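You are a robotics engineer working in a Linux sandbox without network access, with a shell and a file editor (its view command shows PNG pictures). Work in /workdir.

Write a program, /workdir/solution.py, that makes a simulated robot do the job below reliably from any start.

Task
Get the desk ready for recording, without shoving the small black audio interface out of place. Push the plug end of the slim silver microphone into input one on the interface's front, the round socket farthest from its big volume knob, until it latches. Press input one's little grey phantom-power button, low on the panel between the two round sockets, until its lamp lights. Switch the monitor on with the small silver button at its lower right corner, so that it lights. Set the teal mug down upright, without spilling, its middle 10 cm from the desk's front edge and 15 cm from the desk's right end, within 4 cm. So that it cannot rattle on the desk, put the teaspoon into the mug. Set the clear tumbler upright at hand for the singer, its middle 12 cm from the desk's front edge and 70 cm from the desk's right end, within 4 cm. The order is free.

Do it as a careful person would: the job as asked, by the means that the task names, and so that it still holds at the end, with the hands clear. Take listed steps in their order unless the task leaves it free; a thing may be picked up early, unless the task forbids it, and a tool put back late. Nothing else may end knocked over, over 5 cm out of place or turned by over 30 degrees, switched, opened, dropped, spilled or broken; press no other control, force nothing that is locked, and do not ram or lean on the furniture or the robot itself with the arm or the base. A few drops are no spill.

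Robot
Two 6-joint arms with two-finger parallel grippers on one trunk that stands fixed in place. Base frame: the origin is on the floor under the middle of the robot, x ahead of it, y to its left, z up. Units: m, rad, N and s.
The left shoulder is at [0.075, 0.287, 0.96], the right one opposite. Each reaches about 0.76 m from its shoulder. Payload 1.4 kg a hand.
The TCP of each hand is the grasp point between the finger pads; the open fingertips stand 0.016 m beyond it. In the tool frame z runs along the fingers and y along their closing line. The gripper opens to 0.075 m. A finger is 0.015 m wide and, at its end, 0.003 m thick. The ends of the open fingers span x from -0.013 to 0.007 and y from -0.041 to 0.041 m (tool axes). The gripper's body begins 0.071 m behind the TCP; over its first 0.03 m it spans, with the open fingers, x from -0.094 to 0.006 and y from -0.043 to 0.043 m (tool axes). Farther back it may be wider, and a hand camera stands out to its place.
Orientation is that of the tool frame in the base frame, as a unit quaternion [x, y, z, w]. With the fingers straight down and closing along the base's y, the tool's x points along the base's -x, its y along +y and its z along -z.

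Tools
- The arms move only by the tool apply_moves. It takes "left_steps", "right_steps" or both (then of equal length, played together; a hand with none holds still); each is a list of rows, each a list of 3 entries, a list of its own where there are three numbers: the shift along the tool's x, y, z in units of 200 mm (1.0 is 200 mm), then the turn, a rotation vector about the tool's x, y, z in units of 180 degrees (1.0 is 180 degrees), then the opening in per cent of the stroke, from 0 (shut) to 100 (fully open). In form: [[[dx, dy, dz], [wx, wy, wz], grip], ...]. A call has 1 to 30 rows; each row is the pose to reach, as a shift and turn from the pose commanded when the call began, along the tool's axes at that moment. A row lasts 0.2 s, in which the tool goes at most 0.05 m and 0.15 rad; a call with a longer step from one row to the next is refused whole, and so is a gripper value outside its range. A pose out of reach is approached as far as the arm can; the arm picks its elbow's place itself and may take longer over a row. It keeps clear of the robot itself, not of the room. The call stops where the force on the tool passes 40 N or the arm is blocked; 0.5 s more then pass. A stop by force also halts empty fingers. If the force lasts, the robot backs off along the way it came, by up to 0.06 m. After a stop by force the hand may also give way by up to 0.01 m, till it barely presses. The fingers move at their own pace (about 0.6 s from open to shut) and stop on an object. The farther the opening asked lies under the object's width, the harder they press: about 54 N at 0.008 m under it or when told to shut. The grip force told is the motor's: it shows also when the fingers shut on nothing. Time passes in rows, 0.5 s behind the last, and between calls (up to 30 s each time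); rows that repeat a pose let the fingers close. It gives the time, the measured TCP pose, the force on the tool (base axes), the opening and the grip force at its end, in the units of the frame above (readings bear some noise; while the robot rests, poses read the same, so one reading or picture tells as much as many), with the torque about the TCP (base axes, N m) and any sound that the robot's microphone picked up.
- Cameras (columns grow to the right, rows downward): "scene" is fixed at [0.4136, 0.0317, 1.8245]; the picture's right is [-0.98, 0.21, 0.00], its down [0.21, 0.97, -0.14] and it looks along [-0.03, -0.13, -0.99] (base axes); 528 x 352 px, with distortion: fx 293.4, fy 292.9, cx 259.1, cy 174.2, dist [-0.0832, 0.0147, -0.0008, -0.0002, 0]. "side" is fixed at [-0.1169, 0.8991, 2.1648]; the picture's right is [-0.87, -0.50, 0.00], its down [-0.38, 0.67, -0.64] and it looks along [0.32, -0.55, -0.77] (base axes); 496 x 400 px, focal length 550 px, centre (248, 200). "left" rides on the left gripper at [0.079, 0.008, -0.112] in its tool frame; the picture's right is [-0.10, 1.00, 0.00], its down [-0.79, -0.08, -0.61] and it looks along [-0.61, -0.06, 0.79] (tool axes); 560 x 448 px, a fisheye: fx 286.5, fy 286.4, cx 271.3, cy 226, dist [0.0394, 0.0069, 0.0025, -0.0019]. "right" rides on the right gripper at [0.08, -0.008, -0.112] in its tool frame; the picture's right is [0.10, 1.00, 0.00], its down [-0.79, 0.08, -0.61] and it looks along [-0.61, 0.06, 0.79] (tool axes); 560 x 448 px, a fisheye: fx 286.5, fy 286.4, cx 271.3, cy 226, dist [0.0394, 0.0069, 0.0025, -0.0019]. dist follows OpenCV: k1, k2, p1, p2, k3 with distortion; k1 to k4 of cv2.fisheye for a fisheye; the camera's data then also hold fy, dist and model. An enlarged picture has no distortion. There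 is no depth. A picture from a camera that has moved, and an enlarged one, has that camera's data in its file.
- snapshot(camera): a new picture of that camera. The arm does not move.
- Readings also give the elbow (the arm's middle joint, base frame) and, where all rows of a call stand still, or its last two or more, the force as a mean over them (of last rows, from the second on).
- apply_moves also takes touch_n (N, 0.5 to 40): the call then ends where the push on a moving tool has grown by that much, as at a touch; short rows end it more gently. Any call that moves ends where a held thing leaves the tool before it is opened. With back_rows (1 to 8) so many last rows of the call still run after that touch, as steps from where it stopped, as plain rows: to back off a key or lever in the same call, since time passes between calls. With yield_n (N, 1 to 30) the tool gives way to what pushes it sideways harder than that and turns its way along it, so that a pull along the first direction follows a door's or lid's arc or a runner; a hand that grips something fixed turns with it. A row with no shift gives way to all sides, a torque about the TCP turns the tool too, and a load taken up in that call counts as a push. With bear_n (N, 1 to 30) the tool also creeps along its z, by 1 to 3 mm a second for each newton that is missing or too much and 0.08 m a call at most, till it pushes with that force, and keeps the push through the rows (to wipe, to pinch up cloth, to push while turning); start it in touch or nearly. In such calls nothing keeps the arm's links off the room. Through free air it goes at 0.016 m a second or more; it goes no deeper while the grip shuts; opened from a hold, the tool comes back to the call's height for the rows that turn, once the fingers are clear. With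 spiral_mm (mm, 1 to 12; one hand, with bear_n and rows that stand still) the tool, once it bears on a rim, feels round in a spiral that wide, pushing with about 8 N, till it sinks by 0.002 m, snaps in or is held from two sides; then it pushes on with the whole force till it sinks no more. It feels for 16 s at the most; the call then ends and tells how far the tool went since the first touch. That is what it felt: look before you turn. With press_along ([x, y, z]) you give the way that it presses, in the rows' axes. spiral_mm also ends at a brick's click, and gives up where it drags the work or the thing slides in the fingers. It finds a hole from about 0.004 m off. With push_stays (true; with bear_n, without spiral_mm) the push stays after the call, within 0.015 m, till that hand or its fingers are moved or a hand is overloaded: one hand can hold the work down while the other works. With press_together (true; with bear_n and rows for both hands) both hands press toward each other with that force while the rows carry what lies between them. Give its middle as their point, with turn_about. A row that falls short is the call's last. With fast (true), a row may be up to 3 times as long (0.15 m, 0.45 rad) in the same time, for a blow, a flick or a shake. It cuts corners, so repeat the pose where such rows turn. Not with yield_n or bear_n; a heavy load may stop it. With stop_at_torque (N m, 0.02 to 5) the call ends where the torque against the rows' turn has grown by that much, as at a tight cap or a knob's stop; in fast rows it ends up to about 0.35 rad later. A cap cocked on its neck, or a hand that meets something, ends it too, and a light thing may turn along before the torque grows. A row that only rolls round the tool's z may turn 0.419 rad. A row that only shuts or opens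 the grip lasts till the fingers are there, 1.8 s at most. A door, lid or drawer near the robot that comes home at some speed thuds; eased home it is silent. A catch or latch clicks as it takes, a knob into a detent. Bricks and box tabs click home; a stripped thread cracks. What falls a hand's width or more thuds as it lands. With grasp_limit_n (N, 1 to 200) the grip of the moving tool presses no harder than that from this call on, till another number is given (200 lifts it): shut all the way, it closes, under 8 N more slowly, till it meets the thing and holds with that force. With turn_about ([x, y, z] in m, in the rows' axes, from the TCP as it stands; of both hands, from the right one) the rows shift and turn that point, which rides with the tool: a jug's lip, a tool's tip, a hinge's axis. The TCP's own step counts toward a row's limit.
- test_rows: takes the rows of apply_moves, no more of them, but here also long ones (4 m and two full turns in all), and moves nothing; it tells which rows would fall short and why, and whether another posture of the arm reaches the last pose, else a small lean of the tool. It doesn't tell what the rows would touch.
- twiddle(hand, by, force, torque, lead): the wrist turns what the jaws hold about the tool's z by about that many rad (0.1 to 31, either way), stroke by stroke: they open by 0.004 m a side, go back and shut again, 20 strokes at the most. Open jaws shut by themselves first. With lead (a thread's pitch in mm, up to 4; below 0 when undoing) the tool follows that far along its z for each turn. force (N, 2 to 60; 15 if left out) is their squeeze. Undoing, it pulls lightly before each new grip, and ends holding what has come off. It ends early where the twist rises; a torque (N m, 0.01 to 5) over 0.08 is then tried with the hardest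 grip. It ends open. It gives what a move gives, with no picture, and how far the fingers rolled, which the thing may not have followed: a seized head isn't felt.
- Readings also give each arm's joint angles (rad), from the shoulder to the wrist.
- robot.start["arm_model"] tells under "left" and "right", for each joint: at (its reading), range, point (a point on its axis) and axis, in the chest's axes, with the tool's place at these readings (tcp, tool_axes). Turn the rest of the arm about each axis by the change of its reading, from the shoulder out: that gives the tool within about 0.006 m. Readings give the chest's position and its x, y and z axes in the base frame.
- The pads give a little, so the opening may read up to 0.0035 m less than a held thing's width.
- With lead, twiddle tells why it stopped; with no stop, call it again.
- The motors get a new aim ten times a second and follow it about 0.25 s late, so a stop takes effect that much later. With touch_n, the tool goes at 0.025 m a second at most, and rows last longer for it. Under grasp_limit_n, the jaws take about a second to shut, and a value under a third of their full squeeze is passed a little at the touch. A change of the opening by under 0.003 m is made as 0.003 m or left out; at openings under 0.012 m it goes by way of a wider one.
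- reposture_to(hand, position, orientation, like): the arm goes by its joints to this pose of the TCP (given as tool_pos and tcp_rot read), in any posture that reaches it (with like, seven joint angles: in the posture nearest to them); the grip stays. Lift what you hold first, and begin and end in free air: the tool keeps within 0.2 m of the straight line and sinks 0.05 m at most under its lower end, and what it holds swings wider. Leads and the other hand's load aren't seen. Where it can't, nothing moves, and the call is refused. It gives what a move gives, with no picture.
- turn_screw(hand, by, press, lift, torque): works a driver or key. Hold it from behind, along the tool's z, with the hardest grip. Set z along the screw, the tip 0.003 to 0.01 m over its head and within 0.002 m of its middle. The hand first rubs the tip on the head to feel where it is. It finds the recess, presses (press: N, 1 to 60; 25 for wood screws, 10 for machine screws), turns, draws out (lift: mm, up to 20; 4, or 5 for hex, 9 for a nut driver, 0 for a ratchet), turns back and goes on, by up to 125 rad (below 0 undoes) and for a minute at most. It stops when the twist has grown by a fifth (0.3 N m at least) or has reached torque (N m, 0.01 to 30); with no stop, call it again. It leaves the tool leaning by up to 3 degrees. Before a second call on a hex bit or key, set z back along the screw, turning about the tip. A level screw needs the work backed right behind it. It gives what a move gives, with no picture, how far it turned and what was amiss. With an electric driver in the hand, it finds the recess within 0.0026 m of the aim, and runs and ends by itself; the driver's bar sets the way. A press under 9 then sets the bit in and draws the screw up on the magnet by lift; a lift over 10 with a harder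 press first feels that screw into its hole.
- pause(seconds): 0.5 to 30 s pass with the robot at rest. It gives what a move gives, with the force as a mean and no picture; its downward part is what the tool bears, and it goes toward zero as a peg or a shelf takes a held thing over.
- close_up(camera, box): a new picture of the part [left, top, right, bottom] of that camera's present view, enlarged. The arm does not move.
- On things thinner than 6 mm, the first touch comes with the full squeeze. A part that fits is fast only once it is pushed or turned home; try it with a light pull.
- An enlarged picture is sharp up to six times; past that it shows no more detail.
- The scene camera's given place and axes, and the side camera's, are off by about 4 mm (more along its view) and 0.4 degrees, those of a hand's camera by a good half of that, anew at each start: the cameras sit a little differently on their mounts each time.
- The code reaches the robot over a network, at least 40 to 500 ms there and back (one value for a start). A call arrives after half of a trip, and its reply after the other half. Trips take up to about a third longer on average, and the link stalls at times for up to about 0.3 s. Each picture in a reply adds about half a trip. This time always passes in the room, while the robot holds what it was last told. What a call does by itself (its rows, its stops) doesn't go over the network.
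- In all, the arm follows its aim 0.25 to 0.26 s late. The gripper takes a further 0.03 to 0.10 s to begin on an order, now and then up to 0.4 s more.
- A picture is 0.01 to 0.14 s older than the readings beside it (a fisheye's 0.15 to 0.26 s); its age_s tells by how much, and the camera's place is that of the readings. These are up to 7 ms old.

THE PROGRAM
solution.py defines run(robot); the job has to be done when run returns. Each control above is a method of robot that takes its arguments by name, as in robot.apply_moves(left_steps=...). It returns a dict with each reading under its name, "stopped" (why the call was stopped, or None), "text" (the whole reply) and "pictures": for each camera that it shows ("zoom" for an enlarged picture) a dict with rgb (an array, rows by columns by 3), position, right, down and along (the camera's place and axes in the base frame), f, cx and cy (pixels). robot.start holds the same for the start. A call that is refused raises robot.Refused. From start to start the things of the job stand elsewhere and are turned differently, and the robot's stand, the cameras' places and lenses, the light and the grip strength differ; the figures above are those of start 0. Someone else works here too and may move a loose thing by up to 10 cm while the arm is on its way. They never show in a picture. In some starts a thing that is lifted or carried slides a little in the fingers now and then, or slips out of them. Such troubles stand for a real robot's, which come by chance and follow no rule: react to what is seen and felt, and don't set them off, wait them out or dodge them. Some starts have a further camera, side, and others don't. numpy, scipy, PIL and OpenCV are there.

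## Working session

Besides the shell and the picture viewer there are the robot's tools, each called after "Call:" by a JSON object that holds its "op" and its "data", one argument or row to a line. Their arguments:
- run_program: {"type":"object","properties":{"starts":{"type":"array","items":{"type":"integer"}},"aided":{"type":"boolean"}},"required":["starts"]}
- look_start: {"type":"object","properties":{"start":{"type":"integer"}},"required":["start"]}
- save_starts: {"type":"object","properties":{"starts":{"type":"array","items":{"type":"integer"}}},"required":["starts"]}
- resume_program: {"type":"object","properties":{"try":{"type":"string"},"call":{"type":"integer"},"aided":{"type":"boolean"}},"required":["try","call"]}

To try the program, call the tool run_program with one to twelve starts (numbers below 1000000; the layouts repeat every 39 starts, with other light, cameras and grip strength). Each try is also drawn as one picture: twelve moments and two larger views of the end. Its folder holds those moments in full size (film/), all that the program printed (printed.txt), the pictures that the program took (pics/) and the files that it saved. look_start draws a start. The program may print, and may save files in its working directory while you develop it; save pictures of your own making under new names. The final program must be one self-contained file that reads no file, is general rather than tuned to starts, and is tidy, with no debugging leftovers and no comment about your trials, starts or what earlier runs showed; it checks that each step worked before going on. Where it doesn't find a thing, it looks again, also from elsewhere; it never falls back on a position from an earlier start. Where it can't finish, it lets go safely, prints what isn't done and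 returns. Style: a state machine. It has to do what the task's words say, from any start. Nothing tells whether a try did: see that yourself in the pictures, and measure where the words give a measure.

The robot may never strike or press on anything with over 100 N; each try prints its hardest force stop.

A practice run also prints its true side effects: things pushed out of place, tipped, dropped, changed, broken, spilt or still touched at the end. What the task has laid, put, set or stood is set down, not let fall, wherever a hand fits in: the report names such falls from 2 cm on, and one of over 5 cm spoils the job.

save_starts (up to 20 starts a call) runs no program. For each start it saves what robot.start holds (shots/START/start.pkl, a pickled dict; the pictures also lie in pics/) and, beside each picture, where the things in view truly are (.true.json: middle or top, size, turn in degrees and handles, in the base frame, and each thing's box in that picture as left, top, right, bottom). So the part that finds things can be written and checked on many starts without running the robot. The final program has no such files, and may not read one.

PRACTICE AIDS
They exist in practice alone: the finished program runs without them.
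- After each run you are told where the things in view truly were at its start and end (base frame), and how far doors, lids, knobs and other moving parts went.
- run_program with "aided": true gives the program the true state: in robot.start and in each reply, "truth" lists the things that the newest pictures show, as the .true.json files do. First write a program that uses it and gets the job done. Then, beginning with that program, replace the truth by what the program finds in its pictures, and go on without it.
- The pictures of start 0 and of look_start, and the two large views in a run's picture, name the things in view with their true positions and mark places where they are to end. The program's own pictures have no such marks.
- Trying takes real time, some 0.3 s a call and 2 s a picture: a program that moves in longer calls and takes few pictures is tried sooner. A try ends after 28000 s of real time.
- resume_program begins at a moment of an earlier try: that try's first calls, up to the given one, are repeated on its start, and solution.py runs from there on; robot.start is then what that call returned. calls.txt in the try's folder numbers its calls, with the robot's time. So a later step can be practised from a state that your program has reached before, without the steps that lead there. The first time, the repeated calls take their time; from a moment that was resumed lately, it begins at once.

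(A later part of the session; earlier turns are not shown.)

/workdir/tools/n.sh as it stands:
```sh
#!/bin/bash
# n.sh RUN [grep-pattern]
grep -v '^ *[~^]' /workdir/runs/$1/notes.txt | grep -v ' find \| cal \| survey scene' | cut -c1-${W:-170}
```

```bash
cd /workdir; W=140 tools/n.sh 035_start1 | sed -n '/switch_monitor/,$p' | head -5; W=150 tools/n.sh 035_start9 | sed -n '/switch_phantom/,/switch_monitor/p' | grep -v "== \(choose\|recover\|look$\)" | head -52;  W=150 tools/n.sh 035_start10 | sed -n '/switch_phantom/,/switch_monitor/p' | grep -v "== \(choose\|recover\|look$\)"| head -14; grep "survey scene \(tum\|mic\)\|corner" runs/035_start10/notes.txt | sed -n '1p;8,13p'
```

```text
#278 t436 == switch_monitor_on
#281 t443 bezel [463.6 537.5 161.2]
#283 t447 bezel [469.8 543.8 156.5]
#283 t447 lamp 88 210
#286 t451 SETBACK the monitor's button is not in sight
#125 t205 == switch_phantom_on
#125 t205 == fetch_microphone
#128 t215 mic [ 2.4 0.8 -2.9] [ 7.4 -2.5 -1.7]
#130 t220 mic [-0.8 2.3 -1.7] [ 8. -2.7 -1.5]
#134 t226 held microphone 0.957 [-0.3 -2. -3.6] [ 7. -2. 1.] 0.0186
#152 t252 == switch_phantom_on
#167 t279 touch [5.7 3.6 1. ]
#170 t286 hold [-4.4 8.6 -7.1] <box [0.5, -0.053, 0.763] y-85.0 t90>
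#178 t304   line [0.2 1.1 7.4]
#180 t307   line [-0.089 0.674 -1.379]
#181 t307 gap [-0.1 -0.4 13.5]
#182 t310   ! click  ['glide', 'aim_joints', 'lean', 'press']
#182 t310 press 0 [ 1.2 2.2 -1.1] <box [0.5, -0.053, 0.761] y-85.0 t90>
#183 t313 out [-0.7 1.5 33.5]
#184 t313 pic  <box [0.5, -0.053, 0.761] y-85.0 t90>
#185 t315 == plug_in
#189 t324 mic [1.3 1.4 5.6] [-28.2 -2.7  0. ]
#191 t328 mic [-1.  2.6 5.8] [-28.  -2.8 -0.1]
#195 t335 held microphone 0.865 [-0.594 -0.031 -1.4 ] [ 1. -1. -0.] 0.0183
#197 t340 plug [ 2.5 12.7 17. ] [7. 1. 1.] 0.927 <box [0.501, -0.053, 0.761] y-85.0 t90>
#209 t360 SETBACK the interface's panel is not in sight
#209 t360 == look_past_hand
#215 t369 == plug_in
#218 t378 mic [1.1 1.7 5.3] [-29.6 -2.6 -0.2]
#220 t382 mic [-1.  1.8 5.7] [-29.4 -2.8 -0.3]
#224 t389 held microphone 0.888 [ 0.466 -1.339 -0.979] [ 2. -0. -1.] 0.0183
#226 t394 plug [ 2.3 9. 14.8] [ 6. -1. 1.] 0.909 <box [0.501, -0.053, 0.761] y-85.0 t90>
#238 t413 SETBACK the interface's panel is not in sight
#238 t413 == look_past_hand
#244 t423 == plug_in
#247 t431 mic [1.6 1.7 5.3] [-23.5 -2.4 -0.5]
#249 t435 mic [-1.  1.9 6. ] [-22.9 -2.9 -0.6]
#253 t442 held microphone 0.859 [-2.  0.3 -0.8] [-1. 0. -1.] 0.0186
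#255 t446 plug [-1.7 9.3 15.8] [ 7. -0. 2.] 0.939 <box [0.501, -0.053, 0.761] y-85.0 t90>
#257 t449 plug [ 1. -1.1 21.5] [1. 0. 1.] 0.948 <box [0.501, -0.053, 0.761] y-85.0 t90>
#259 t452 SETBACK the left arm stopped early: out of reach
#267 t463 SETBACK the left arm stopped early: out of reach
#267 t463 == look_past_hand
#268 t464 SETBACK the left arm stopped early: out of reach
#288 t492 == plug_in
#288 t492 == fetch_microphone
#288 t492 SETBACK the hands cannot get at the microphone
#292 t492 == plug_in
#292 t492 == fetch_microphone
#292 t492 SETBACK the hands cannot get at the microphone
#296 t492 == plug_in
#296 t492 == fetch_microphone
#296 t492 SETBACK the hands cannot get at the microphone
#300 t492 == plug_in
#300 t492 == fetch_microphone
#300 t492 SETBACK the hands cannot get at the microphone
#304 t492 == plug_in
#162 t230 == switch_phantom_on
#162 t230 == fetch_microphone
#162 t230 SETBACK the hands cannot get at the microphone
#166 t230 == switch_phantom_on
#166 t230 == fetch_microphone
#166 t230 SETBACK the hands cannot get at the microphone
#170 t230 == switch_phantom_on
#170 t230 == fetch_microphone
#170 t230 SETBACK the hands cannot get at the microphone
#174 t230 == switch_phantom_on
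#174 t230 SETBACK the hand cannot get at the phantom-power button
#178 t230 == switch_phantom_on
#178 t230 SETBACK the hand cannot get at the phantom-power button
#182 t230 == switch_phantom_on
#20 t22 corner scene [ 0.19  -0.371  0.728]y0 err [-14.7 -0.7]
#132 t188 survey scene tumbler [0.411 0.196 0.82 ]y0 err [-11.8 -1.6] 0
#133 t188 survey scene microphone [0.27  0.249 0.738]y-0 err [-12.1 -0.8] 0
#161 t230 survey scene tumbler [0.411 0.196 0.82 ]y0 err [-11.8 -1.6] 0
#162 t230 survey scene microphone [0.27  0.249 0.738]y-0 err [-12.1 -0.9] 0
#165 t230 survey scene tumbler [0.411 0.196 0.82 ]y0 err [-11.8 -1.6] 0
#166 t230 survey scene microphone [0.27  0.249 0.738]y-0 err [-12.1 -0.8] 0
```

```bash
cd /workdir; wc -l src/*.py; cat src/10_geometry.py src/20_arm.py
```

```text
   145 src/10_geometry.py
   362 src/20_arm.py
   187 src/30_faces.py
    37 src/32_fingers.py
    80 src/34_outlines.py
   297 src/36_things.py
    70 src/40_desk.py
   119 src/45_survey.py
   162 src/50_carrying.py
   153 src/55_spoon.py
   116 src/60_buttons.py
   224 src/65_plugging.py
   208 src/80_job.py
     4 src/90_run.py
  2164 total
import re
from collections import Counter
from contextlib import suppress
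from itertools import islice, product

import cv2
import numpy as np
from scipy.optimize import least_squares
from scipy.spatial.transform import Rotation

# ---------------------------------------------------------------- geometry

EX, EY, EZ = np.eye(3)
DEGREE = np.pi / 180
DESK_HEIGHT = 0.728


def unit(v):
    v = np.asarray(v, float)
    return v / np.maximum(np.linalg.norm(v, axis=-1, keepdims=True), 1e-12)


def turn(vector):
    """Rotation matrix of a rotation vector."""
    return cv2.Rodrigues(np.asarray(vector, float))[0]


def turn_of(matrix):
    """Rotation vector of a rotation matrix."""
    return Rotation.from_matrix(matrix).as_rotvec()


def squared_up(matrix):
    u, _, vt = np.linalg.svd(matrix)
    return u @ vt


def heading(angle):
    return np.array([np.cos(angle), np.sin(angle), 0.0])


def bearing(v):
    return float(np.arctan2(v[1], v[0]))


def wrap(angle):
    return (angle + np.pi) % (2 * np.pi) - np.pi


def flat_distance(a, b):
    return float(np.hypot(a[0] - b[0], a[1] - b[1]))


def tool_turn(yaw, pitch, roll=0.0):
    """Fingers down, leant forward by pitch, swung by yaw and rolled about their length."""
    return turn(EZ * yaw) @ turn(-EY * pitch) @ np.diag([-1.0, 1.0, -1.0]) @ turn(EZ * roll)


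class Pose:
    """A rigid transform: place p and axes R (as columns)."""

    def __init__(self, p, R):
        self.p, self.R = np.array(p, float), np.array(R, float)

    def __call__(self, points):
        return np.asarray(points, float) @ self.R.T + self.p

    def __matmul__(self, other):
        return Pose(self(other.p), self.R @ other.R)

    def inverse(self):
        return Pose(-self.p @ self.R, self.R.T)

    def shifted(self, shift):
        return Pose(self.p + shift, self.R)

    def nudged(self, change):
        """Shifted by change[:3] and turned about its own origin by change[3:], in outer axes."""
        return Pose(self.p + change[:3], turn(change[3:]) @ self.R)

    def toward(self, other, share):
        swing = turn_of(other.R @ self.R.T)
        return self.nudged(np.r_[other.p - self.p, swing] * share)

    def gap(self, other):
        """Distance and angle to another pose."""
        return np.linalg.norm(other.p - self.p), np.linalg.norm(turn_of(other.R @ self.R.T))


class Picture:
    """A picture with its camera; place, if given, replaces the camera's stated place."""

    def __init__(self, data, place=None):
        axes = squared_up(np.array([data["right"], data["down"], data["along"]], float).T)
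        self.pose = Pose(data["position"] if place is None else place, axes)
        self.rgb = np.ascontiguousarray(data["rgb"])
        self.size = np.array(self.rgb.shape[1::-1])
        self.focal = np.array([data["f"], data.get("fy", data["f"])], float)
        self.centre = np.array([data["cx"], data["cy"]], float) - 0.5
        self.model, self.dist = data.get("model"), data.get("dist")

    def _distort(self, q):
        if self.model == "fisheye":
            r = np.hypot(q[..., 0], q[..., 1]) + 1e-12
            t = np.arctan2(r, q[..., 2])
            bend = np.polyval(np.r_[self.dist[::-1], 1.0], np.minimum(t * t, 2.0))
            return q[..., :2] * (t * bend / r)[..., None]
        xy = q[..., :2] / np.maximum(q[..., 2:], 1e-3)
        if self.model is None:
            return xy
        k1, k2, p1, p2, k3 = self.dist
        x, y = xy[..., 0], xy[..., 1]
        r2 = np.minimum(x * x + y * y, 2.0)
        gain = 1 + r2 * (k1 + r2 * (k2 + r2 * k3))
        return np.stack([x * gain + 2 * p1 * x * y + p2 * (r2 + 2 * x * x),
                         y * gain + 2 * p2 * x * y + p1 * (r2 + 2 * y * y)], -1)

    def pixel(self, points):
        q = (np.asarray(points, float) - self.pose.p) @ self.pose.R
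        return self._distort(q) * self.focal + self.centre

    def ray(self, pixels):
        want = (np.asarray(pixels, float) - self.centre) / self.focal
        guess = want.copy()
        for _ in range(12):
            r = np.linalg.norm(guess, axis=-1, keepdims=True)
            if self.model == "fisheye":
                q = np.concatenate([guess * np.sinc(r / np.pi), np.cos(r)], -1)
            else:
                q = np.concatenate([guess, np.ones_like(r)], -1)
            guess = guess + want - self._distort(q)
        return unit(q) @ self.pose.R.T

    def on_plane(self, pixels, point, normal=EZ):
        rays = self.ray(pixels)
        return self.pose.p + rays * (np.dot(point - self.pose.p, normal) / (rays @ normal))[..., None]

    def holds(self, pixels, margin=1.0):
        return np.all((pixels >= margin) & (pixels <= self.size - 1 - margin), axis=-1)

    def sample(self, pixels, image=None):
        """The picture's values, or another layer's, at a 2-D array of pixels."""
        pixels = np.asarray(pixels, np.float32)
        return cv2.remap(self.rgb if image is None else image, pixels[..., 0], pixels[..., 1],
                         cv2.INTER_LINEAR, borderMode=cv2.BORDER_REPLICATE)


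# ---------------------------------------------------------------- arms

JOINTS = [0, 1, 3, 4, 5, 6]
STIFFNESS = np.array([80.0, 80.0, 80.0, 10.0, 10.0, 10.0])       # N m / rad
FRICTION_LAG = np.array([3.0, 13.0, 8.0, 6.0, 6.0, 4.0]) * 1e-3  # rad a sliding joint trails by
STROKE = 0.075
ROW_TIME = 0.2
TRAVEL_HEIGHT = DESK_HEIGHT + 0.15                # over all that stands on the desk's front part
TIP = np.array([0.0, 0.0, 0.016])                 # middle of the shut fingers' ends, in tool axes

# Points on the outside of one finger (y from its inner face) and of the rest of the hand, in tool axes.
BLADE = np.array([[5, 3, 16], [-5, 3, 16], [5, 5, 3], [-16, 5, 3], [5, 8, -9], [-28, 8, -9], [5, 15, -33],
                  [-22, 15, -33], [-50, 10, -33], [5, 30, -65], [-30, 30, -65], [-70, 10, -50], [-94, 10, -65]]) / 1000
HOUSING = np.array([[x, side * y, z] for side in (-1, 1) for x, y, z in (
    (10, 43, -75), (-44, 43, -75), (-97, 43, -75), (10, 15, -75), (-97, 15, -75), (-98, 20, -120),
    (30, 8, -130), (55, 8, -130), (78, 20, -130), (90, 20, -115), (104, 20, -133),
    (-14, 20, -160), (-76, 20, -160), (-5, 40, -210), (-105, 40, -200), (-44, 62, -200))]) / 1000
BODY_MARGIN = np.interp(HOUSING[:, 2], (-0.2, -0.11, -0.075), (0.014, 0.017, 0.034))


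class Setback(Exception):
    """A step did not work out; the state machine decides what comes next."""


def hand_shape(opening):
    finger = BLADE + [0, opening / 2, 0]
    return np.vstack([finger, finger * [1, -1, 1], HOUSING])


class Chain:
    """Forward and inverse kinematics of one arm."""

    def __init__(self, model, chest):
        self.rest = np.array(model["at"])[JOINTS]
        self.low, self.high = np.array(model["range"])[JOINTS].T
        self.points = chest(np.array(model["point"])[JOINTS])
        self.axes = unit(np.array(model["axis"])[JOINTS]) @ chest.R.T
        self.tool = chest @ Pose(model["tcp"], squared_up(np.array(model["tool_axes"]).T))
        self.base = self.points[0]

    def links(self, q):
        """The tool's pose, and a point on and the direction of each joint's axis."""
        R, t, points, axes = np.eye(3), np.zeros(3), [], []
        for point, axis, angle in zip(self.points, self.axes, q - self.rest):
            points.append(R @ point + t)
            axes.append(R @ axis)
            R = R @ turn(axis * angle)
            t = points[-1] - R @ point
        return Pose(t, R) @ self.tool, np.array(points), np.array(axes)

    def forward(self, q):
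        return self.links(q)[0]

    def give(self, q, force, at):
        """How far the joints' aims must lead for the tool to push with force at a point."""
        _, points, axes = self.links(q)
        return np.cross(axes, at - points) @ force / STIFFNESS

    def nearest(self, pose, seed=None, margin=0.0, lever=0.2):
        """The joint angles that come nearest to a pose, and by how much they miss it; lever (m) weighs the turn."""
        if seed is None:
            swing = (bearing(pose.p - self.base) - bearing(self.tool.p - self.base)) * self.axes[0, 2]
            seed = np.array([self.rest[0] + swing, 0.6, 1.5, 0.5, 1.57, 0.0])
        low, high = self.low + margin, self.high - margin
        q = np.clip(seed, low, high)
        for _ in range(40):
            tool, points, axes = self.links(q)
            miss = np.r_[pose.p - tool.p, lever * turn_of(pose.R @ tool.R.T)]
            jac = np.vstack([np.cross(axes, tool.p - points).T, lever * axes.T])
            for _ in range(2):
                step = np.linalg.solve(jac.T @ jac + 1e-5 * np.eye(6), jac.T @ miss)
                jac[:, ((q <= low) & (step < 0)) | ((q >= high) & (step > 0))] = 0
            if np.abs(step).max() < 2e-5:
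                break
            q = np.clip(q + step * min(1.0, 0.4 / np.abs(step).max()), low, high)
        return q, np.linalg.norm(miss)

    def solve(self, pose, seed=None, margin=0.0):
        """Joint angles for a pose, or None where the arm cannot take it."""
        q, miss = self.nearest(pose, seed, margin)
        return q if miss < 0.001 else None


class Arm:
    """One arm. It keeps track of the commanded pose, which the soft joints trail."""

    def __init__(self, rig, side):
        self.rig, self.side = rig, side
        self.sign = 1.0 if side == "left" else -1.0
        start = rig.reply
        chest = Pose(start["chest position"], squared_up(np.array(start["chest axes"]).T))
        self.chain = Chain(start["arm_model"][side], chest)
        self.aim = self.pose
        self.opening = self.width
        self.sliding = np.zeros(6)          # the way each joint last slid
        self.free_lead = np.zeros(6)        # the joints' lead when the hand last hung free
        self.way_in = np.zeros(6)           # how far each joint goes in a run-up
        self.pressing = False
        self.mount = self.pose.inverse() @ Picture(start["pictures"][side]).pose
        self.rest_pose = Pose([0.0, self.sign * 0.62, 1.0], tool_turn(self.sign * 120 * DEGREE, 0))

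    def reading(self, name):
        return self.rig.reply[f"{self.side}_{name}"]

    @property
    def pose(self):
        return Pose(self.reading("tool_pos"), Rotation.from_quat(self.reading("tcp_rot")).as_matrix())

    @property
    def width(self):
        return float(self.reading("gripper_width"))

    @property
    def holds(self):
        """Whether the fingers were told to shut and have something between them."""
        return self.opening == 0 and self.width > 0.0009

    @property
    def joints(self):
        read = np.array(self.reading("joint angles"))[JOINTS]
        solved = self.chain.solve(self.pose, read)
        return read if solved is None or np.abs(solved - read).max() > 0.02 else solved

    def outward(self, point):
        """The direction from the shoulder to a point, as an angle."""
        return bearing(point - self.chain.base)

    def meets_body(self, pose):
        """Whether the hand would come too near the shoulder, or the slab that bears both arms."""
        x, y, z = (pose(HOUSING) - self.chain.base).T
        shoulder = x ** 2 + y ** 2 + np.maximum(z - 0.06, 0) ** 2 < 0.08 ** 2
        slab = np.linalg.norm(np.maximum([x - 0.10, self.sign * y - 0.13, z + 0.059], 0), axis=0) < BODY_MARGIN
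        return bool(np.any(shoulder | slab))

    def reaches(self, *poses):
        """Whether the arm can take all these poses with some room left in every joint."""
        q = None
        for pose in poses:
            q = None if self.meets_body(pose) else self.chain.solve(pose, q, margin=0.07)
            if q is None:
                return False
        return True

    def solve(self, pose, seed=None):
        q = self.chain.solve(pose, self.joints if seed is None else seed)
        if q is None:
            q = self.chain.solve(pose)
        if q is None:
            raise Setback(f"the {self.side} arm cannot reach {np.round(pose.p, 2)}")
        return q

    def aimed_joints(self):
        return self.chain.nearest(self.aim, self.joints)[0]

    def lead(self):
        """How far the joints' aims lie ahead of the joints."""
        return self.aimed_joints() - self.joints

    def hanging_lead(self):
        """The present lead, which must not come from touching something unawares."""
        lead = self.lead()
        if not self.pressing and np.any(np.abs(lead) > FRICTION_LAG + 0.045):
            raise Setback(f"the {self.side} hand has run into something")
        return lead

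    def within_range(self, q):
        """The pose of the joint angles nearest to these that the arm can take."""
        return self.chain.forward(np.clip(q, self.chain.low + 0.003, self.chain.high - 0.003))

    def play(self, poses, **options):
        """Command one pose a row."""
        before = self.joints
        for first in range(0, len(poses), 30):
            chunk = poses[first:first + 30]
            back = self.aim.inverse()
            grip = float(np.clip(100 * self.opening / STROKE, 0, 100))
            rows = [[(step.p / 0.2).tolist(), (turn_of(step.R) / np.pi).tolist(), grip]
                    for step in (back @ pose for pose in chunk)]
            reply = self.rig.call("apply_moves", **{f"{self.side}_steps": rows}, **options)
            short = re.search(r"out of reach.*?row (\d+)", reply["text"])
            self.aim = chunk[int(short[1]) - 1 if short else -1]
            if reply["stopped"]:
                for arm in self.rig.arms.values():
                    arm.aim, arm.pressing = arm.pose, False
            if reply["stopped"] or short:
                self.sliding = np.zeros(6)
                raise Setback(f"the {self.side} arm stopped early: {reply['stopped'] or 'out of reach'}")
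        moved = self.joints - before
        self.sliding = np.where(np.abs(moved) > 0.003, np.sign(moved), self.sliding)

    def glide(self, *path, speed=0.15, spin=0.55, rest=0):
        """Straight lines from the commanded pose through these, easing in and out."""
        path = [self.aim, *path]
        times = [max(d / speed, a / spin) for d, a in (u.gap(v) for u, v in zip(path, path[1:]))]
        clock = np.r_[0.0, np.cumsum(np.maximum(times, 1e-6))]
        ramp = 2 if clock[-1] > 3 * ROW_TIME else 0
        pace = np.convolve(np.ones(int(np.ceil(clock[-1] / ROW_TIME))), np.ones(ramp + 1))
        poses = []
        for place in np.interp(np.cumsum(pace) / pace.sum() * clock[-1], clock, np.arange(len(path))):
            i = min(int(place), len(path) - 2)
            poses.append(path[i].toward(path[i + 1], place - i))
        self.play(poses + poses[-1:] * rest)

    def joint_path(self, start, end):
        count = int(np.abs(end - start).max() / 0.08) + 1
        return [self.within_range(start + (end - start) * (i + 1) / count) for i in range(count)]

    def aim_joints(self, q, **pace):
        self.glide(*self.joint_path(self.aimed_joints(), q), **pace)

    def column(self, q, rise):
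        """Joint angles on the way straight up; the wrist gives where it cannot keep its turn."""
        start, way = self.chain.forward(q), [q]
        for height in np.linspace(0, rise, int(rise / 0.02) + 2)[1:]:
            way.append(self.chain.nearest(start.shifted(height * EZ), way[-1], margin=0.01, lever=0.04)[0])
        return way

    def travel(self, goal, load=np.zeros((0, 3)), speed=0.22):
        """Straight up, across above the things on the desk, and straight down; load is points in tool axes."""
        shape = np.vstack([hand_shape(self.opening), load])
        ends = self.aimed_joints(), self.solve(goal, self.chain.nearest(goal)[0])
        rises = [TRAVEL_HEIGHT - self.chain.forward(q)(shape)[:, 2].min() for q in ends]
        for extra in np.arange(0, 0.13, 0.03):
            up, down = (self.column(q, max(rise + extra, 0)) for q, rise in zip(ends, rises))
            across = self.joint_path(up[-1], down[-1])
            if all(pose(shape)[:, 2].min() > TRAVEL_HEIGHT - 0.01 and not self.meets_body(pose) for pose in across):
                break
        if rises[0] + extra > 0:
            self.glide(*map(self.chain.forward, up), speed=min(speed, 0.15))
        self.glide(*across, speed=speed)
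        self.glide(*map(self.chain.forward, down[::-1]), speed=min(speed, 0.15), rest=1)

    def follow(self, path, **pace):
        """Take the hand itself along a path: the present lead, which bears any load, is kept."""
        q, lead, aims = self.joints, self.hanging_lead(), []
        for pose in path:
            q = self.solve(pose, q)
            aims.append(self.within_range(q + lead))
        self.glide(*aims, **pace)

    def step_to(self, pose, speed=0.05, lead=None):
        """A short, exact move: the lead is kept, but for the friction of the joints that turn round."""
        q = self.joints
        target = self.solve(pose, q)
        way = np.where(np.abs(target - q) > 0.002, np.sign(target - q), self.sliding)
        lead = (self.hanging_lead() if lead is None else lead) + (way - self.sliding) * FRICTION_LAG
        self.glide(self.within_range(q + lead), self.within_range(target + lead), speed=speed, spin=0.4, rest=1)
        self.sliding = way

    def run_up(self, pose):
        """Come to a pose with all joints sliding, so that friction errs alike each time."""
        aim = self.solve(pose) + self.free_lead
        self.glide(self.within_range(aim - self.way_in), speed=0.06, rest=1)
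        self.play([self.within_range(aim - self.way_in * max(1 - row / 7, 0)) for row in range(1, 9)])
        self.sliding = np.sign(self.way_in)

    def miss(self, pose, point, way):
        """How far a point of the tool lies from its place at a pose, sideways to a direction."""
        off = self.pose(point) - pose(point)
        return off - way * (off @ way)

    def line_up(self, pose, way, point, tolerance):
        """Run up to a pose in free air, from which the hand is to go on along a way, till a point of it is in line."""
        q = self.solve(pose)
        onward = self.solve(pose.shifted(0.01 * way), q) - q
        self.way_in = np.where(onward < 0, -1, 1) * np.maximum(np.abs(onward), 0.012 + 2 * FRICTION_LAG)
        self.free_lead = self.hanging_lead()
        for gain in (1.0, 0.7, 0.6, 0.5, 0.5, 0.5):
            self.run_up(pose)
            self.free_lead += gain * (self.hanging_lead() - self.free_lead)
            note("  line", (self.pose(point) - pose(point)) * 1e3)
            if np.linalg.norm(self.miss(pose, point, way)) < tolerance:
                break

    def poise(self):
        """Note the lead that the hand needs while it touches nothing."""
        self.free_lead = self.lead()

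    def lean(self, force, at, pose=None, speed=0.04):
        """Aim the joints past a pose, or past where they are, so that the tool pushes with force at a point."""
        q = self.joints if pose is None else self.solve(pose)
        self.pressing = bool(np.any(force))
        self.aim_joints(q + self.free_lead + self.chain.give(self.joints, force, at), speed=speed, spin=0.25, rest=2)

    def relax(self):
        self.lean(np.zeros(3), self.pose.p)

    def draw_back(self, pose, speed=0.05):
        """Stop pushing and go straight to a pose in free air."""
        self.pressing = False
        self.step_to(pose, speed, self.free_lead)

    def touch_down(self, depth, step=0.003):
        """Sink until the hand stays behind its command, as it does on something solid."""
        start, height = self.aim, self.pose.p[2]
        self.poise()
        for sunk in np.arange(step, depth + step, step):
            self.glide(start.shifted(-sunk * EZ), speed=0.03, rest=1)
            if self.pose.p[2] - (height - sunk) > 0.004:
                return
        raise Setback(f"the {self.side} hand felt nothing under it")

    def grip(self, opening, **options):
        self.opening = opening
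        self.play([self.aim] * 2, **options)

    def park(self):
        """Wait beside the desk, out of the cameras' way, with the commanded pose known anew."""
        if self.aim.gap(self.rest_pose)[0] > 0.001:
            self.opening = max(self.opening, 0.02)
            self.travel(self.rest_pose)
            self.settle_at(self.rest_pose)

    def settle_at(self, pose):
        orientation = Rotation.from_matrix(pose.R).as_quat()
        self.rig.call("reposture_to", hand=self.side, position=pose.p.tolist(), orientation=orientation.tolist())
        self.aim = pose


class Rig:
    """The robot: its last readings, what it has heard, both arms and the cameras."""

    def __init__(self, robot):
        self.robot, self.reply, self.heard = robot, robot.start, ""
        self.left, self.right = Arm(self, "left"), Arm(self, "right")
        self.arms = {"left": self.left, "right": self.right}

    def call(self, name, **arguments):
        try:
            reply = getattr(self.robot, name)(**arguments)
        except self.robot.Refused as refusal:
            raise Setback(f"{name} was refused: {refusal}") from None
        if "left_tool_pos" in reply:
            self.reply = reply
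        self.heard += f"{reply.get('heard', '')} "
        return reply

    def lens(self, camera):
        """A camera as it stands now, for working out where things will show."""
        lens = Picture(self.robot.start["pictures"][camera])
        if camera in self.arms:
            lens.pose = self.arms[camera].pose @ self.arms[camera].mount
        return lens

    def _picture(self, camera, data):
        return Picture(data, self.lens(camera).pose.p if camera in self.arms else None)

    def snapshot(self, camera):
        return self._picture(camera, self.call("snapshot", camera=camera)["pictures"][camera])

    def close_up(self, camera, points, radius=0.0):
        """An enlarged picture that takes in these points and so much room around them."""
        lens = self.lens(camera)
        around = np.vstack([lens.pose.R.T[:2], -lens.pose.R.T[:2]]) * radius
        pixels = lens.pixel(np.reshape(points, (-1, 1, 3)) + around).reshape(-1, 2)
        low, high = np.maximum(pixels.min(0), 0), np.minimum(pixels.max(0), lens.size)
        if np.any(high - low < 8):
            raise Setback(f"the {camera} camera does not cover {np.round(np.mean(np.atleast_2d(points), 0), 2)}")
        box = [int(v) for v in np.r_[np.floor(low), np.ceil(high)]]
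        return self._picture(camera, self.call("close_up", camera=camera, box=box)["pictures"]["zoom"])
```

```bash
cd /workdir; cat src/60_buttons.py src/65_plugging.py
```

```text
# ---------------------------------------------------------------- buttons

PHANTOM_OPENING = 0.055


class Fingering:
    """How a hand meets a face's button: its turn, the point of it that touches (in tool axes),
    and the least gap at which it is clear of the face's other controls and can still see it."""

    def __init__(self, face, R, tip, standoff):
        self.face, self.R, self.tip, self.standoff = face, R, np.asarray(tip, float), standoff

    def at(self, pose, gap):
        """The tool's pose with that point so far before the button of a face at a pose."""
        return Pose(pose(self.face.button + gap * EZ) - self.R @ self.tip, self.R)


def look_at_face(rig, arm, face, pose, reach=25, spread=0.15, play=0.05):
    picture = rig.close_up(arm.side, pose(np.array(face.middle) / 1000), face.extent + reach / 2000)
    return face.find(picture, pose, reach, spread, play), picture


def press(rig, arm, fingering, pose, forces):
    """Line the finger up before a button by sight, lean on it till it clicks and draw straight back."""
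    face, tip, standoff = fingering.face, fingering.tip, fingering.standoff
    arm.step_to(fingering.at(pose, standoff + 0.012))
    pose = look_at_face(rig, arm, face, pose, 12, 0.07)[0]
    inward = -pose.R[:, 2]
    arm.line_up(fingering.at(pose, standoff), inward, tip, 0.002)
    pose = look_at_face(rig, arm, face, pose, 10, 0.07)[0]
    note("gap", (pose.inverse()(arm.pose(tip)) - face.button) * 1e3)
    if np.linalg.norm(arm.miss(fingering.at(pose, standoff), tip, inward)) > 0.001:
        arm.line_up(fingering.at(pose, standoff), inward, tip, 0.001)
    try:
        for force in forces:
            arm.lean(force * inward, arm.pose(tip), fingering.at(pose, -0.0012), speed=0.02)
            note("press", force, (pose.inverse()(arm.pose(tip)) - face.button) * 1e3, tr("box"))
            if "click" in rig.heard:
                break
    finally:
        arm.draw_back(fingering.at(pose, 0.035))
        note("out", (pose.inverse()(arm.pose(tip)) - face.button) * 1e3)


def plan_phantom(desk, arm):
    """A fingering, and a pose to come from that keeps clear of the hand on the lid; or None.

    The open hand lies on its side and presses with its lower finger, which passes under the gain knob.
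    """
    panel = desk.panel()
    for pitch, swing in product((70, 65), (-14, -20, -26, -8)):
        R = tool_turn(bearing(-panel.R[:, 2]) + swing * DEGREE, pitch * DEGREE, -90 * DEGREE)
        fingering = Fingering(PANEL, R, [0.0015, PHANTOM_OPENING / 2 + 0.0004, TIP[2]], 0.013)
        gate = fingering.at(panel, 0.04).shifted(0.03 * EZ - 0.06 * panel.R[:, 0])
        poses = [fingering.at(panel, 0.0), fingering.at(panel, 0.045), gate]
        if arm.reaches(*poses) and all(
                desk.clearance(pose(hand_shape(PHANTOM_OPENING)), (INTERFACE,)) > 0.008 for pose in poses):
            return fingering, gate
    return None


def press_phantom(rig, desk, plan):
    arm, panel, (fingering, gate) = rig.left, desk.panel(), plan
    arm.opening = PHANTOM_OPENING
    arm.travel(gate)
    try:
        arm.follow([fingering.at(panel, 0.045).shifted(0.01 * EZ)], speed=0.08, rest=2)
        panel = look_at_face(rig, arm, PANEL, panel, 35, 0.2, 0.15)[0]
        press(rig, arm, fingering, panel, (0, 0.8, 1.6, 2.4))
        note("pic", rig.close_up(arm.side, panel([0.04, 0, 0]), 0.07), tr("box"))
    finally:
        arm.glide(gate, speed=0.08)


def find_bezel(rig, desk, arm):
    """Look along the back of the desk for the monitor's lower right corner."""
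    for along, height in ((0.6, 0.15), (0.6, 0.25), (0.8, 0.15), (0.4, 0.15)):
        wall = desk.corner @ Pose([0.45, along, height], np.c_[-EY, EZ, -EX])
        lookout = desk.corner @ Pose([0.24, along, height + 0.08], tool_turn(0, 55 * DEGREE))
        if arm.reaches(lookout):
            arm.travel(lookout)
            with suppress(Setback):
                picture = rig.close_up(arm.side, wall([[-0.15, -0.08, 0], [0.15, 0.08, 0]]))
                return BEZEL.find(picture, wall, 130, 0.3, 0.08)
    raise Setback(f"{BEZEL.name} is not in sight")


def monitor_fingering(arm, bezel):
    for pitch in range(65, 95, 3):
        fingering = Fingering(BEZEL, tool_turn(bearing(-bezel.R[:, 2]), pitch * DEGREE), TIP - 0.0045 * EX, 0.024)
        if arm.reaches(fingering.at(bezel, -0.006), fingering.at(bezel, 0.06)):
            return fingering
    raise Setback(f"{BEZEL.name} is out of reach")


def switch_monitor_on(rig, desk):
    """Press the monitor's button unless its lamp is lit. Gives whether the lamp is lit then."""
    arm = rig.left
    arm.opening = 0.0
    bezel = find_bezel(rig, desk, arm)
    note("bezel", (bezel.p - desk.corner.p) * 1e3)
    fingering = monitor_fingering(arm, bezel)
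    arm.follow([fingering.at(bezel, 0.06)], speed=0.12, rest=2)
    try:
        bezel, picture = look_at_face(rig, arm, BEZEL, bezel, 35, 0.2)
        note("bezel", (bezel.p - desk.corner.p) * 1e3)
        if not BEZEL.lit(picture, bezel):
            rig.heard = ""
            press(rig, arm, fingering, bezel, (0, 1, 2, 3, 4))
            arm.step_to(fingering.at(bezel, 0.06))
            bezel, picture = look_at_face(rig, arm, BEZEL, bezel)
    finally:
        arm.glide(arm.aim.shifted(0.08 * bezel.R[:, 2]))
    return BEZEL.lit(picture, bezel)


# ---------------------------------------------------------------- the microphone and the interface

MIC_OPENING = 0.045
PLUG_GRIP = Pose([0.022, 0, 0.008], tool_turn(0, 35 * DEGREE))     # the tool's pose in the lying microphone's axes
RIM, ENTERED, SEATED = -0.0025, -0.0045, -0.0122                   # gaps of the plug's end on its way home
AIMS = np.array([(-0.8, -0.2), (-1.4, -0.2), (-0.8, -0.8), (-0.8, 0.4), (-0.2, -0.2), (-2.2, -0.2)]) / 1000   # up, left
LID_FORCE = 13.0


def bear_on_lid(arm, panel, force=LID_FORCE, forward=0.0):
    """Press down, and a little to the left, away from the lead that props up the interface's other end."""
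    arm.lean(forward * panel.R[:, 2] - force * (EZ + 0.2 * panel.R[:, 0]), arm.pose(TIP))


def steady_interface(rig, desk):
    """Press on the lid behind input one with the right hand, so that the interface cannot slide."""
    arm, spot = rig.right, desk.panel()([0.03, 0.0215, -0.048])
    poses = (Pose(spot - R @ TIP, R) for R in (tool_turn(62 * DEGREE, pitch * DEGREE) for pitch in range(30, 65, 5)))
    pose = next((pose for pose in poses if arm.reaches(pose.shifted([0.01, 0.01, 0.04]))), None)
    if pose is None:
        raise Setback("the interface is out of reach")
    arm.opening = 0.0
    arm.travel(pose.shifted(0.045 * EZ))
    arm.glide(pose.shifted(0.03 * EZ), speed=0.03, rest=2)
    arm.touch_down(0.056, 0.004)
    note("touch", (arm.pose(TIP) - spot) * 1e3)
    for force in (3, 8, LID_FORCE):
        bear_on_lid(arm, desk.panel(), force)
    note("hold", (arm.pose(TIP) - spot) * 1e3, tr("box"))
    if arm.pose(TIP)[2] < spot[2] - 0.025:
        raise Setback("the fingers are not on the interface's lid")


def can_grip_microphone(desk, arm, mic, tool):
    hand = mic @ tool
    return (desk.hand_room(hand, MIC_OPENING, (MIC,)) > 0.008
            and arm.reaches(*(hand.shifted(rise * EZ) for rise in (0, 0.03, 0.065))))


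def ready_to_plug(desk, arm, mic):
    """Whether the arm can take the microphone from this pose straight to the socket."""
    before = plug_pose(desk.panel(), 0.03)
    way = [mic.shifted(0.015 * EZ).toward(Pose(before.p, turn(EZ * bearing(before.R[:, 0]))), share)
           for share in np.linspace(0, 1, 10)]
    return (abs(wrap(bearing(mic.R[:, 0]) - bearing(before.R[:, 0]))) < 0.8
            and can_grip_microphone(desk, arm, mic, PLUG_GRIP) and arm.reaches(*(pose @ PLUG_GRIP for pose in way))
            and all(desk.room(MIC, pose) > 0.006 and desk.hand_room(pose @ PLUG_GRIP, 0.02, (MIC,)) > 0.006 for pose in way))


def plan_shifting(rig, desk):
    """An arm, a grip and a way that lay the microphone where it is ready to be plugged in; or None."""
    mic = desk.place(MIC)
    spots = [desk.corner @ Pose([x, y, MIC.level], np.eye(3))
             for x in np.arange(0.085, 0.15, 0.01) for y in np.arange(0.56, 0.72, 0.02)]
    spots = [spot for spot in sorted(spots, key=lambda spot: flat_distance(spot.p, mic.p))
             if desk.room(MIC, spot) > 0.015 and ready_to_plug(desk, rig.left, spot.shifted(-0.01 * EX))]
    for arm, pitch, along, yaw in product((rig.left, rig.right), (10, 0, 20, 32), (0.02, 0.035, 0.0), (0.0, np.pi)):
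        tool = Pose([along, 0, 0.008], tool_turn(yaw, pitch * DEGREE))
        if can_grip_microphone(desk, arm, mic.shifted(-0.006 * EX), tool):
            for spot in spots:
                way = can_grip_microphone(desk, arm, spot, tool) and low_way(desk, arm, MIC, tool.inverse(), mic, spot)
                if way:
                    return arm, tool, spot, way
    return None


def pick_microphone(rig, desk, arm, tool):
    """Grip it and lift it a little. Gives the hand's pose at the grip, and the microphone's in the tool's axes."""
    seen = known = desk.places[MIC]
    arm.opening = MIC_OPENING
    arm.travel((known @ tool).shifted(0.065 * EZ))
    for reach, rise in ((0.035, 0.025), (0.012, 0.0)):
        seen = look_at(rig, arm.side, MIC, seen, reach)
        note("mic", (seen.p - known.p) * 1e3, np.degrees(turn_of(seen.R)))
        if abs(wrap(bearing(seen.R[:, 0]) - bearing(known.R[:, 0]))) > 0.25:
            raise Setback("the microphone has been turned")
        arm.step_to((Pose(seen.p, turn(EZ * bearing(seen.R[:, 0]))) @ tool).shifted(rise * EZ))
    hand = arm.pose
    arm.grip(0.0, grasp_limit_n=200)
    arm.glide(arm.aim.shifted(0.022 * EZ), speed=0.05, rest=1)
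    return hand, hand.inverse() @ seen


def shift_microphone(rig, desk, plan):
    arm, tool, spot, way = plan
    hand, grip = pick_microphone(rig, desk, arm, tool)
    try:
        look_in_hand(rig, arm, MIC, grip)
        arm.follow(way, speed=0.08, rest=1)
        hand, desk.places[MIC] = spot @ tool, spot
    finally:
        if arm.holds:
            lay_down(arm, hand, MIC_OPENING)


def plug_pose(panel, gap, aside=(0.0, 0.0)):
    """The microphone's pose with its plug's end so far before socket one, and its slot toward the latch."""
    return panel @ Pose([-aside[1], aside[0], gap], np.c_[EY, -EX, EZ]) @ MIC.END.inverse()


class Plugging:
    """Guides the held microphone into socket one; both are seen in the same pictures."""

    def __init__(self, rig, arm, panel, grip):
        self.rig, self.arm, self.panel, self.grip = rig, arm, panel, grip
        self.forward = 0.0                        # how hard the hand on the lid draws it against the plug

    @property
    def plug(self):
        return self.arm.pose @ self.grip @ MIC.END

    @property
    def out(self):
        return self.panel.R[:, 2]

    def hand(self, gap, aside=(0.0, 0.0)):
        return plug_pose(self.panel, gap, aside) @ self.grip.inverse()

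    @property
    def gap(self):
        """Between the plug's end and the panel."""
        return self.panel.inverse()(self.plug.p)[2]

    def measure(self, reach=15, spread=0.07, play=0.03):
        """Look anew at the panel and the microphone. Gives the gap."""
        points = np.vstack([self.panel([[0.095, 0, 0], [-0.02, 0.02, 0]]), self.plug([0, 0, 0.11])])
        picture = self.rig.close_up(self.arm.side, points, reach / 1200)
        self.panel = PANEL.find(picture, self.panel, reach, spread, play)
        pose, share = MIC.held(picture, self.arm.pose @ self.grip)
        if share < MIC.least_held_share:
            raise Setback("the microphone has slipped in the hand")
        self.grip = self.arm.pose.inverse() @ pose
        note("plug", self.panel.inverse()(self.plug.p) * 1e3, np.degrees(turn_of(plug_pose(self.panel, 0).R.T @ pose.R)).round(0), share, tr("box"))
        return self.gap

    def approach(self):
        self.arm.follow([self.hand(0.032).shifted(0.004 * EZ)], speed=0.08, rest=2)
        self.measure(30, 0.15, 0.15)
        self.arm.step_to(self.hand(0.016))
        self.measure()
        self.arm.line_up(self.hand(0.004), -self.out, self.grip(MIC.END.p), 0.002)
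        self.measure()

    def enter(self):
        """Run up to places around the socket's middle until the plug sinks in under a light push."""
        drift = np.zeros(3)
        for aside in np.tile(AIMS, (3, 1)):
            goal = self.hand(RIM - 0.0005, aside)
            self.arm.run_up(goal.shifted(-drift))
            miss = self.arm.miss(goal, self.grip(MIC.END.p), self.out)
            drift += 0.4 * miss
            note("  aim", aside * 1e3, self.panel.inverse()(self.plug.p) * 1e3)
            if np.linalg.norm(miss) < 0.0015:
                self.arm.lean(-3 * self.out, self.plug.p)
                if self.measure(20, 0.1, 0.08) < ENTERED:
                    return
                self.arm.draw_back(self.hand(0.004))
        raise Setback("the plug does not find the socket")

    def push(self, force):
        """Push along the socket's axis, turning the microphone into line about its plug's end.

        The hand on the lid takes up what the interface's feet cannot.
        """
        forward = float(np.clip(force - 4, 0, 4))
        if forward != self.forward or not self.rig.right.pressing:
            bear_on_lid(self.rig.right, self.panel, forward=forward)
            self.forward = forward
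        lined_up = Pose(self.plug.p, (plug_pose(self.panel, 0) @ MIC.END).R) @ (self.grip @ MIC.END).inverse()
        self.arm.lean(-force * self.out, self.plug.p, lined_up)

    def ease_off(self):
        if self.forward:
            self.arm.lean(-4 * self.out, self.plug.p)
            bear_on_lid(self.rig.right, self.panel)
            self.forward = 0.0
        self.arm.relax()

    def latch(self):
        """Push harder and harder till it snaps home. A jolt that stops the arms only ends that push."""
        for force in (4, 5, 6, 7, 8, 9, 10, 12):
            with suppress(Setback):
                self.push(force)
            note("push", force)
            if "snap" in self.rig.heard or not SEATED < self.measure(20, 0.1, 0.08) < ENTERED:
                break
        self.ease_off()
        if "snap" not in self.rig.heard:
            self.push(-3)
            home = self.measure() < SEATED
            self.arm.relax()
            if not home:
                raise Setback("the plug has not latched")

    def back_out(self):
        if self.arm.pressing:
            self.ease_off()
        if self.gap < 0.01:
            self.arm.draw_back(self.arm.pose.shifted((0.025 - self.gap) * self.out), speed=0.03)


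def plug_microphone(rig, desk):
    arm = rig.left
    hand, grip = pick_microphone(rig, desk, arm, PLUG_GRIP)
    plugging, rig.heard = Plugging(rig, arm, desk.panel(), grip), ""
    try:
        plugging.grip = look_in_hand(rig, arm, MIC, grip)
        plugging.approach()
        plugging.enter()
        plugging.latch()
    except Setback:
        if "snap" not in rig.heard:
            if arm.holds:
                plugging.back_out()
                arm.follow([hand.shifted(0.02 * EZ)], speed=0.08, rest=1)
                lay_down(arm, hand, MIC_OPENING)
            raise
    desk.places[MIC] = plug_pose(desk.panel(), SEATED)
    arm.grip(0.04)
    note("seated", plugging.measure(20, 0.1, 0.08))
    arm.glide(arm.aim.shifted(0.035 * EZ + 0.005 * plugging.out), speed=0.05, rest=1)
    note("pic", rig.close_up(arm.side, plugging.panel([0.03, 0, 0.02]), 0.07), tr("mic"), tr("box"))
```

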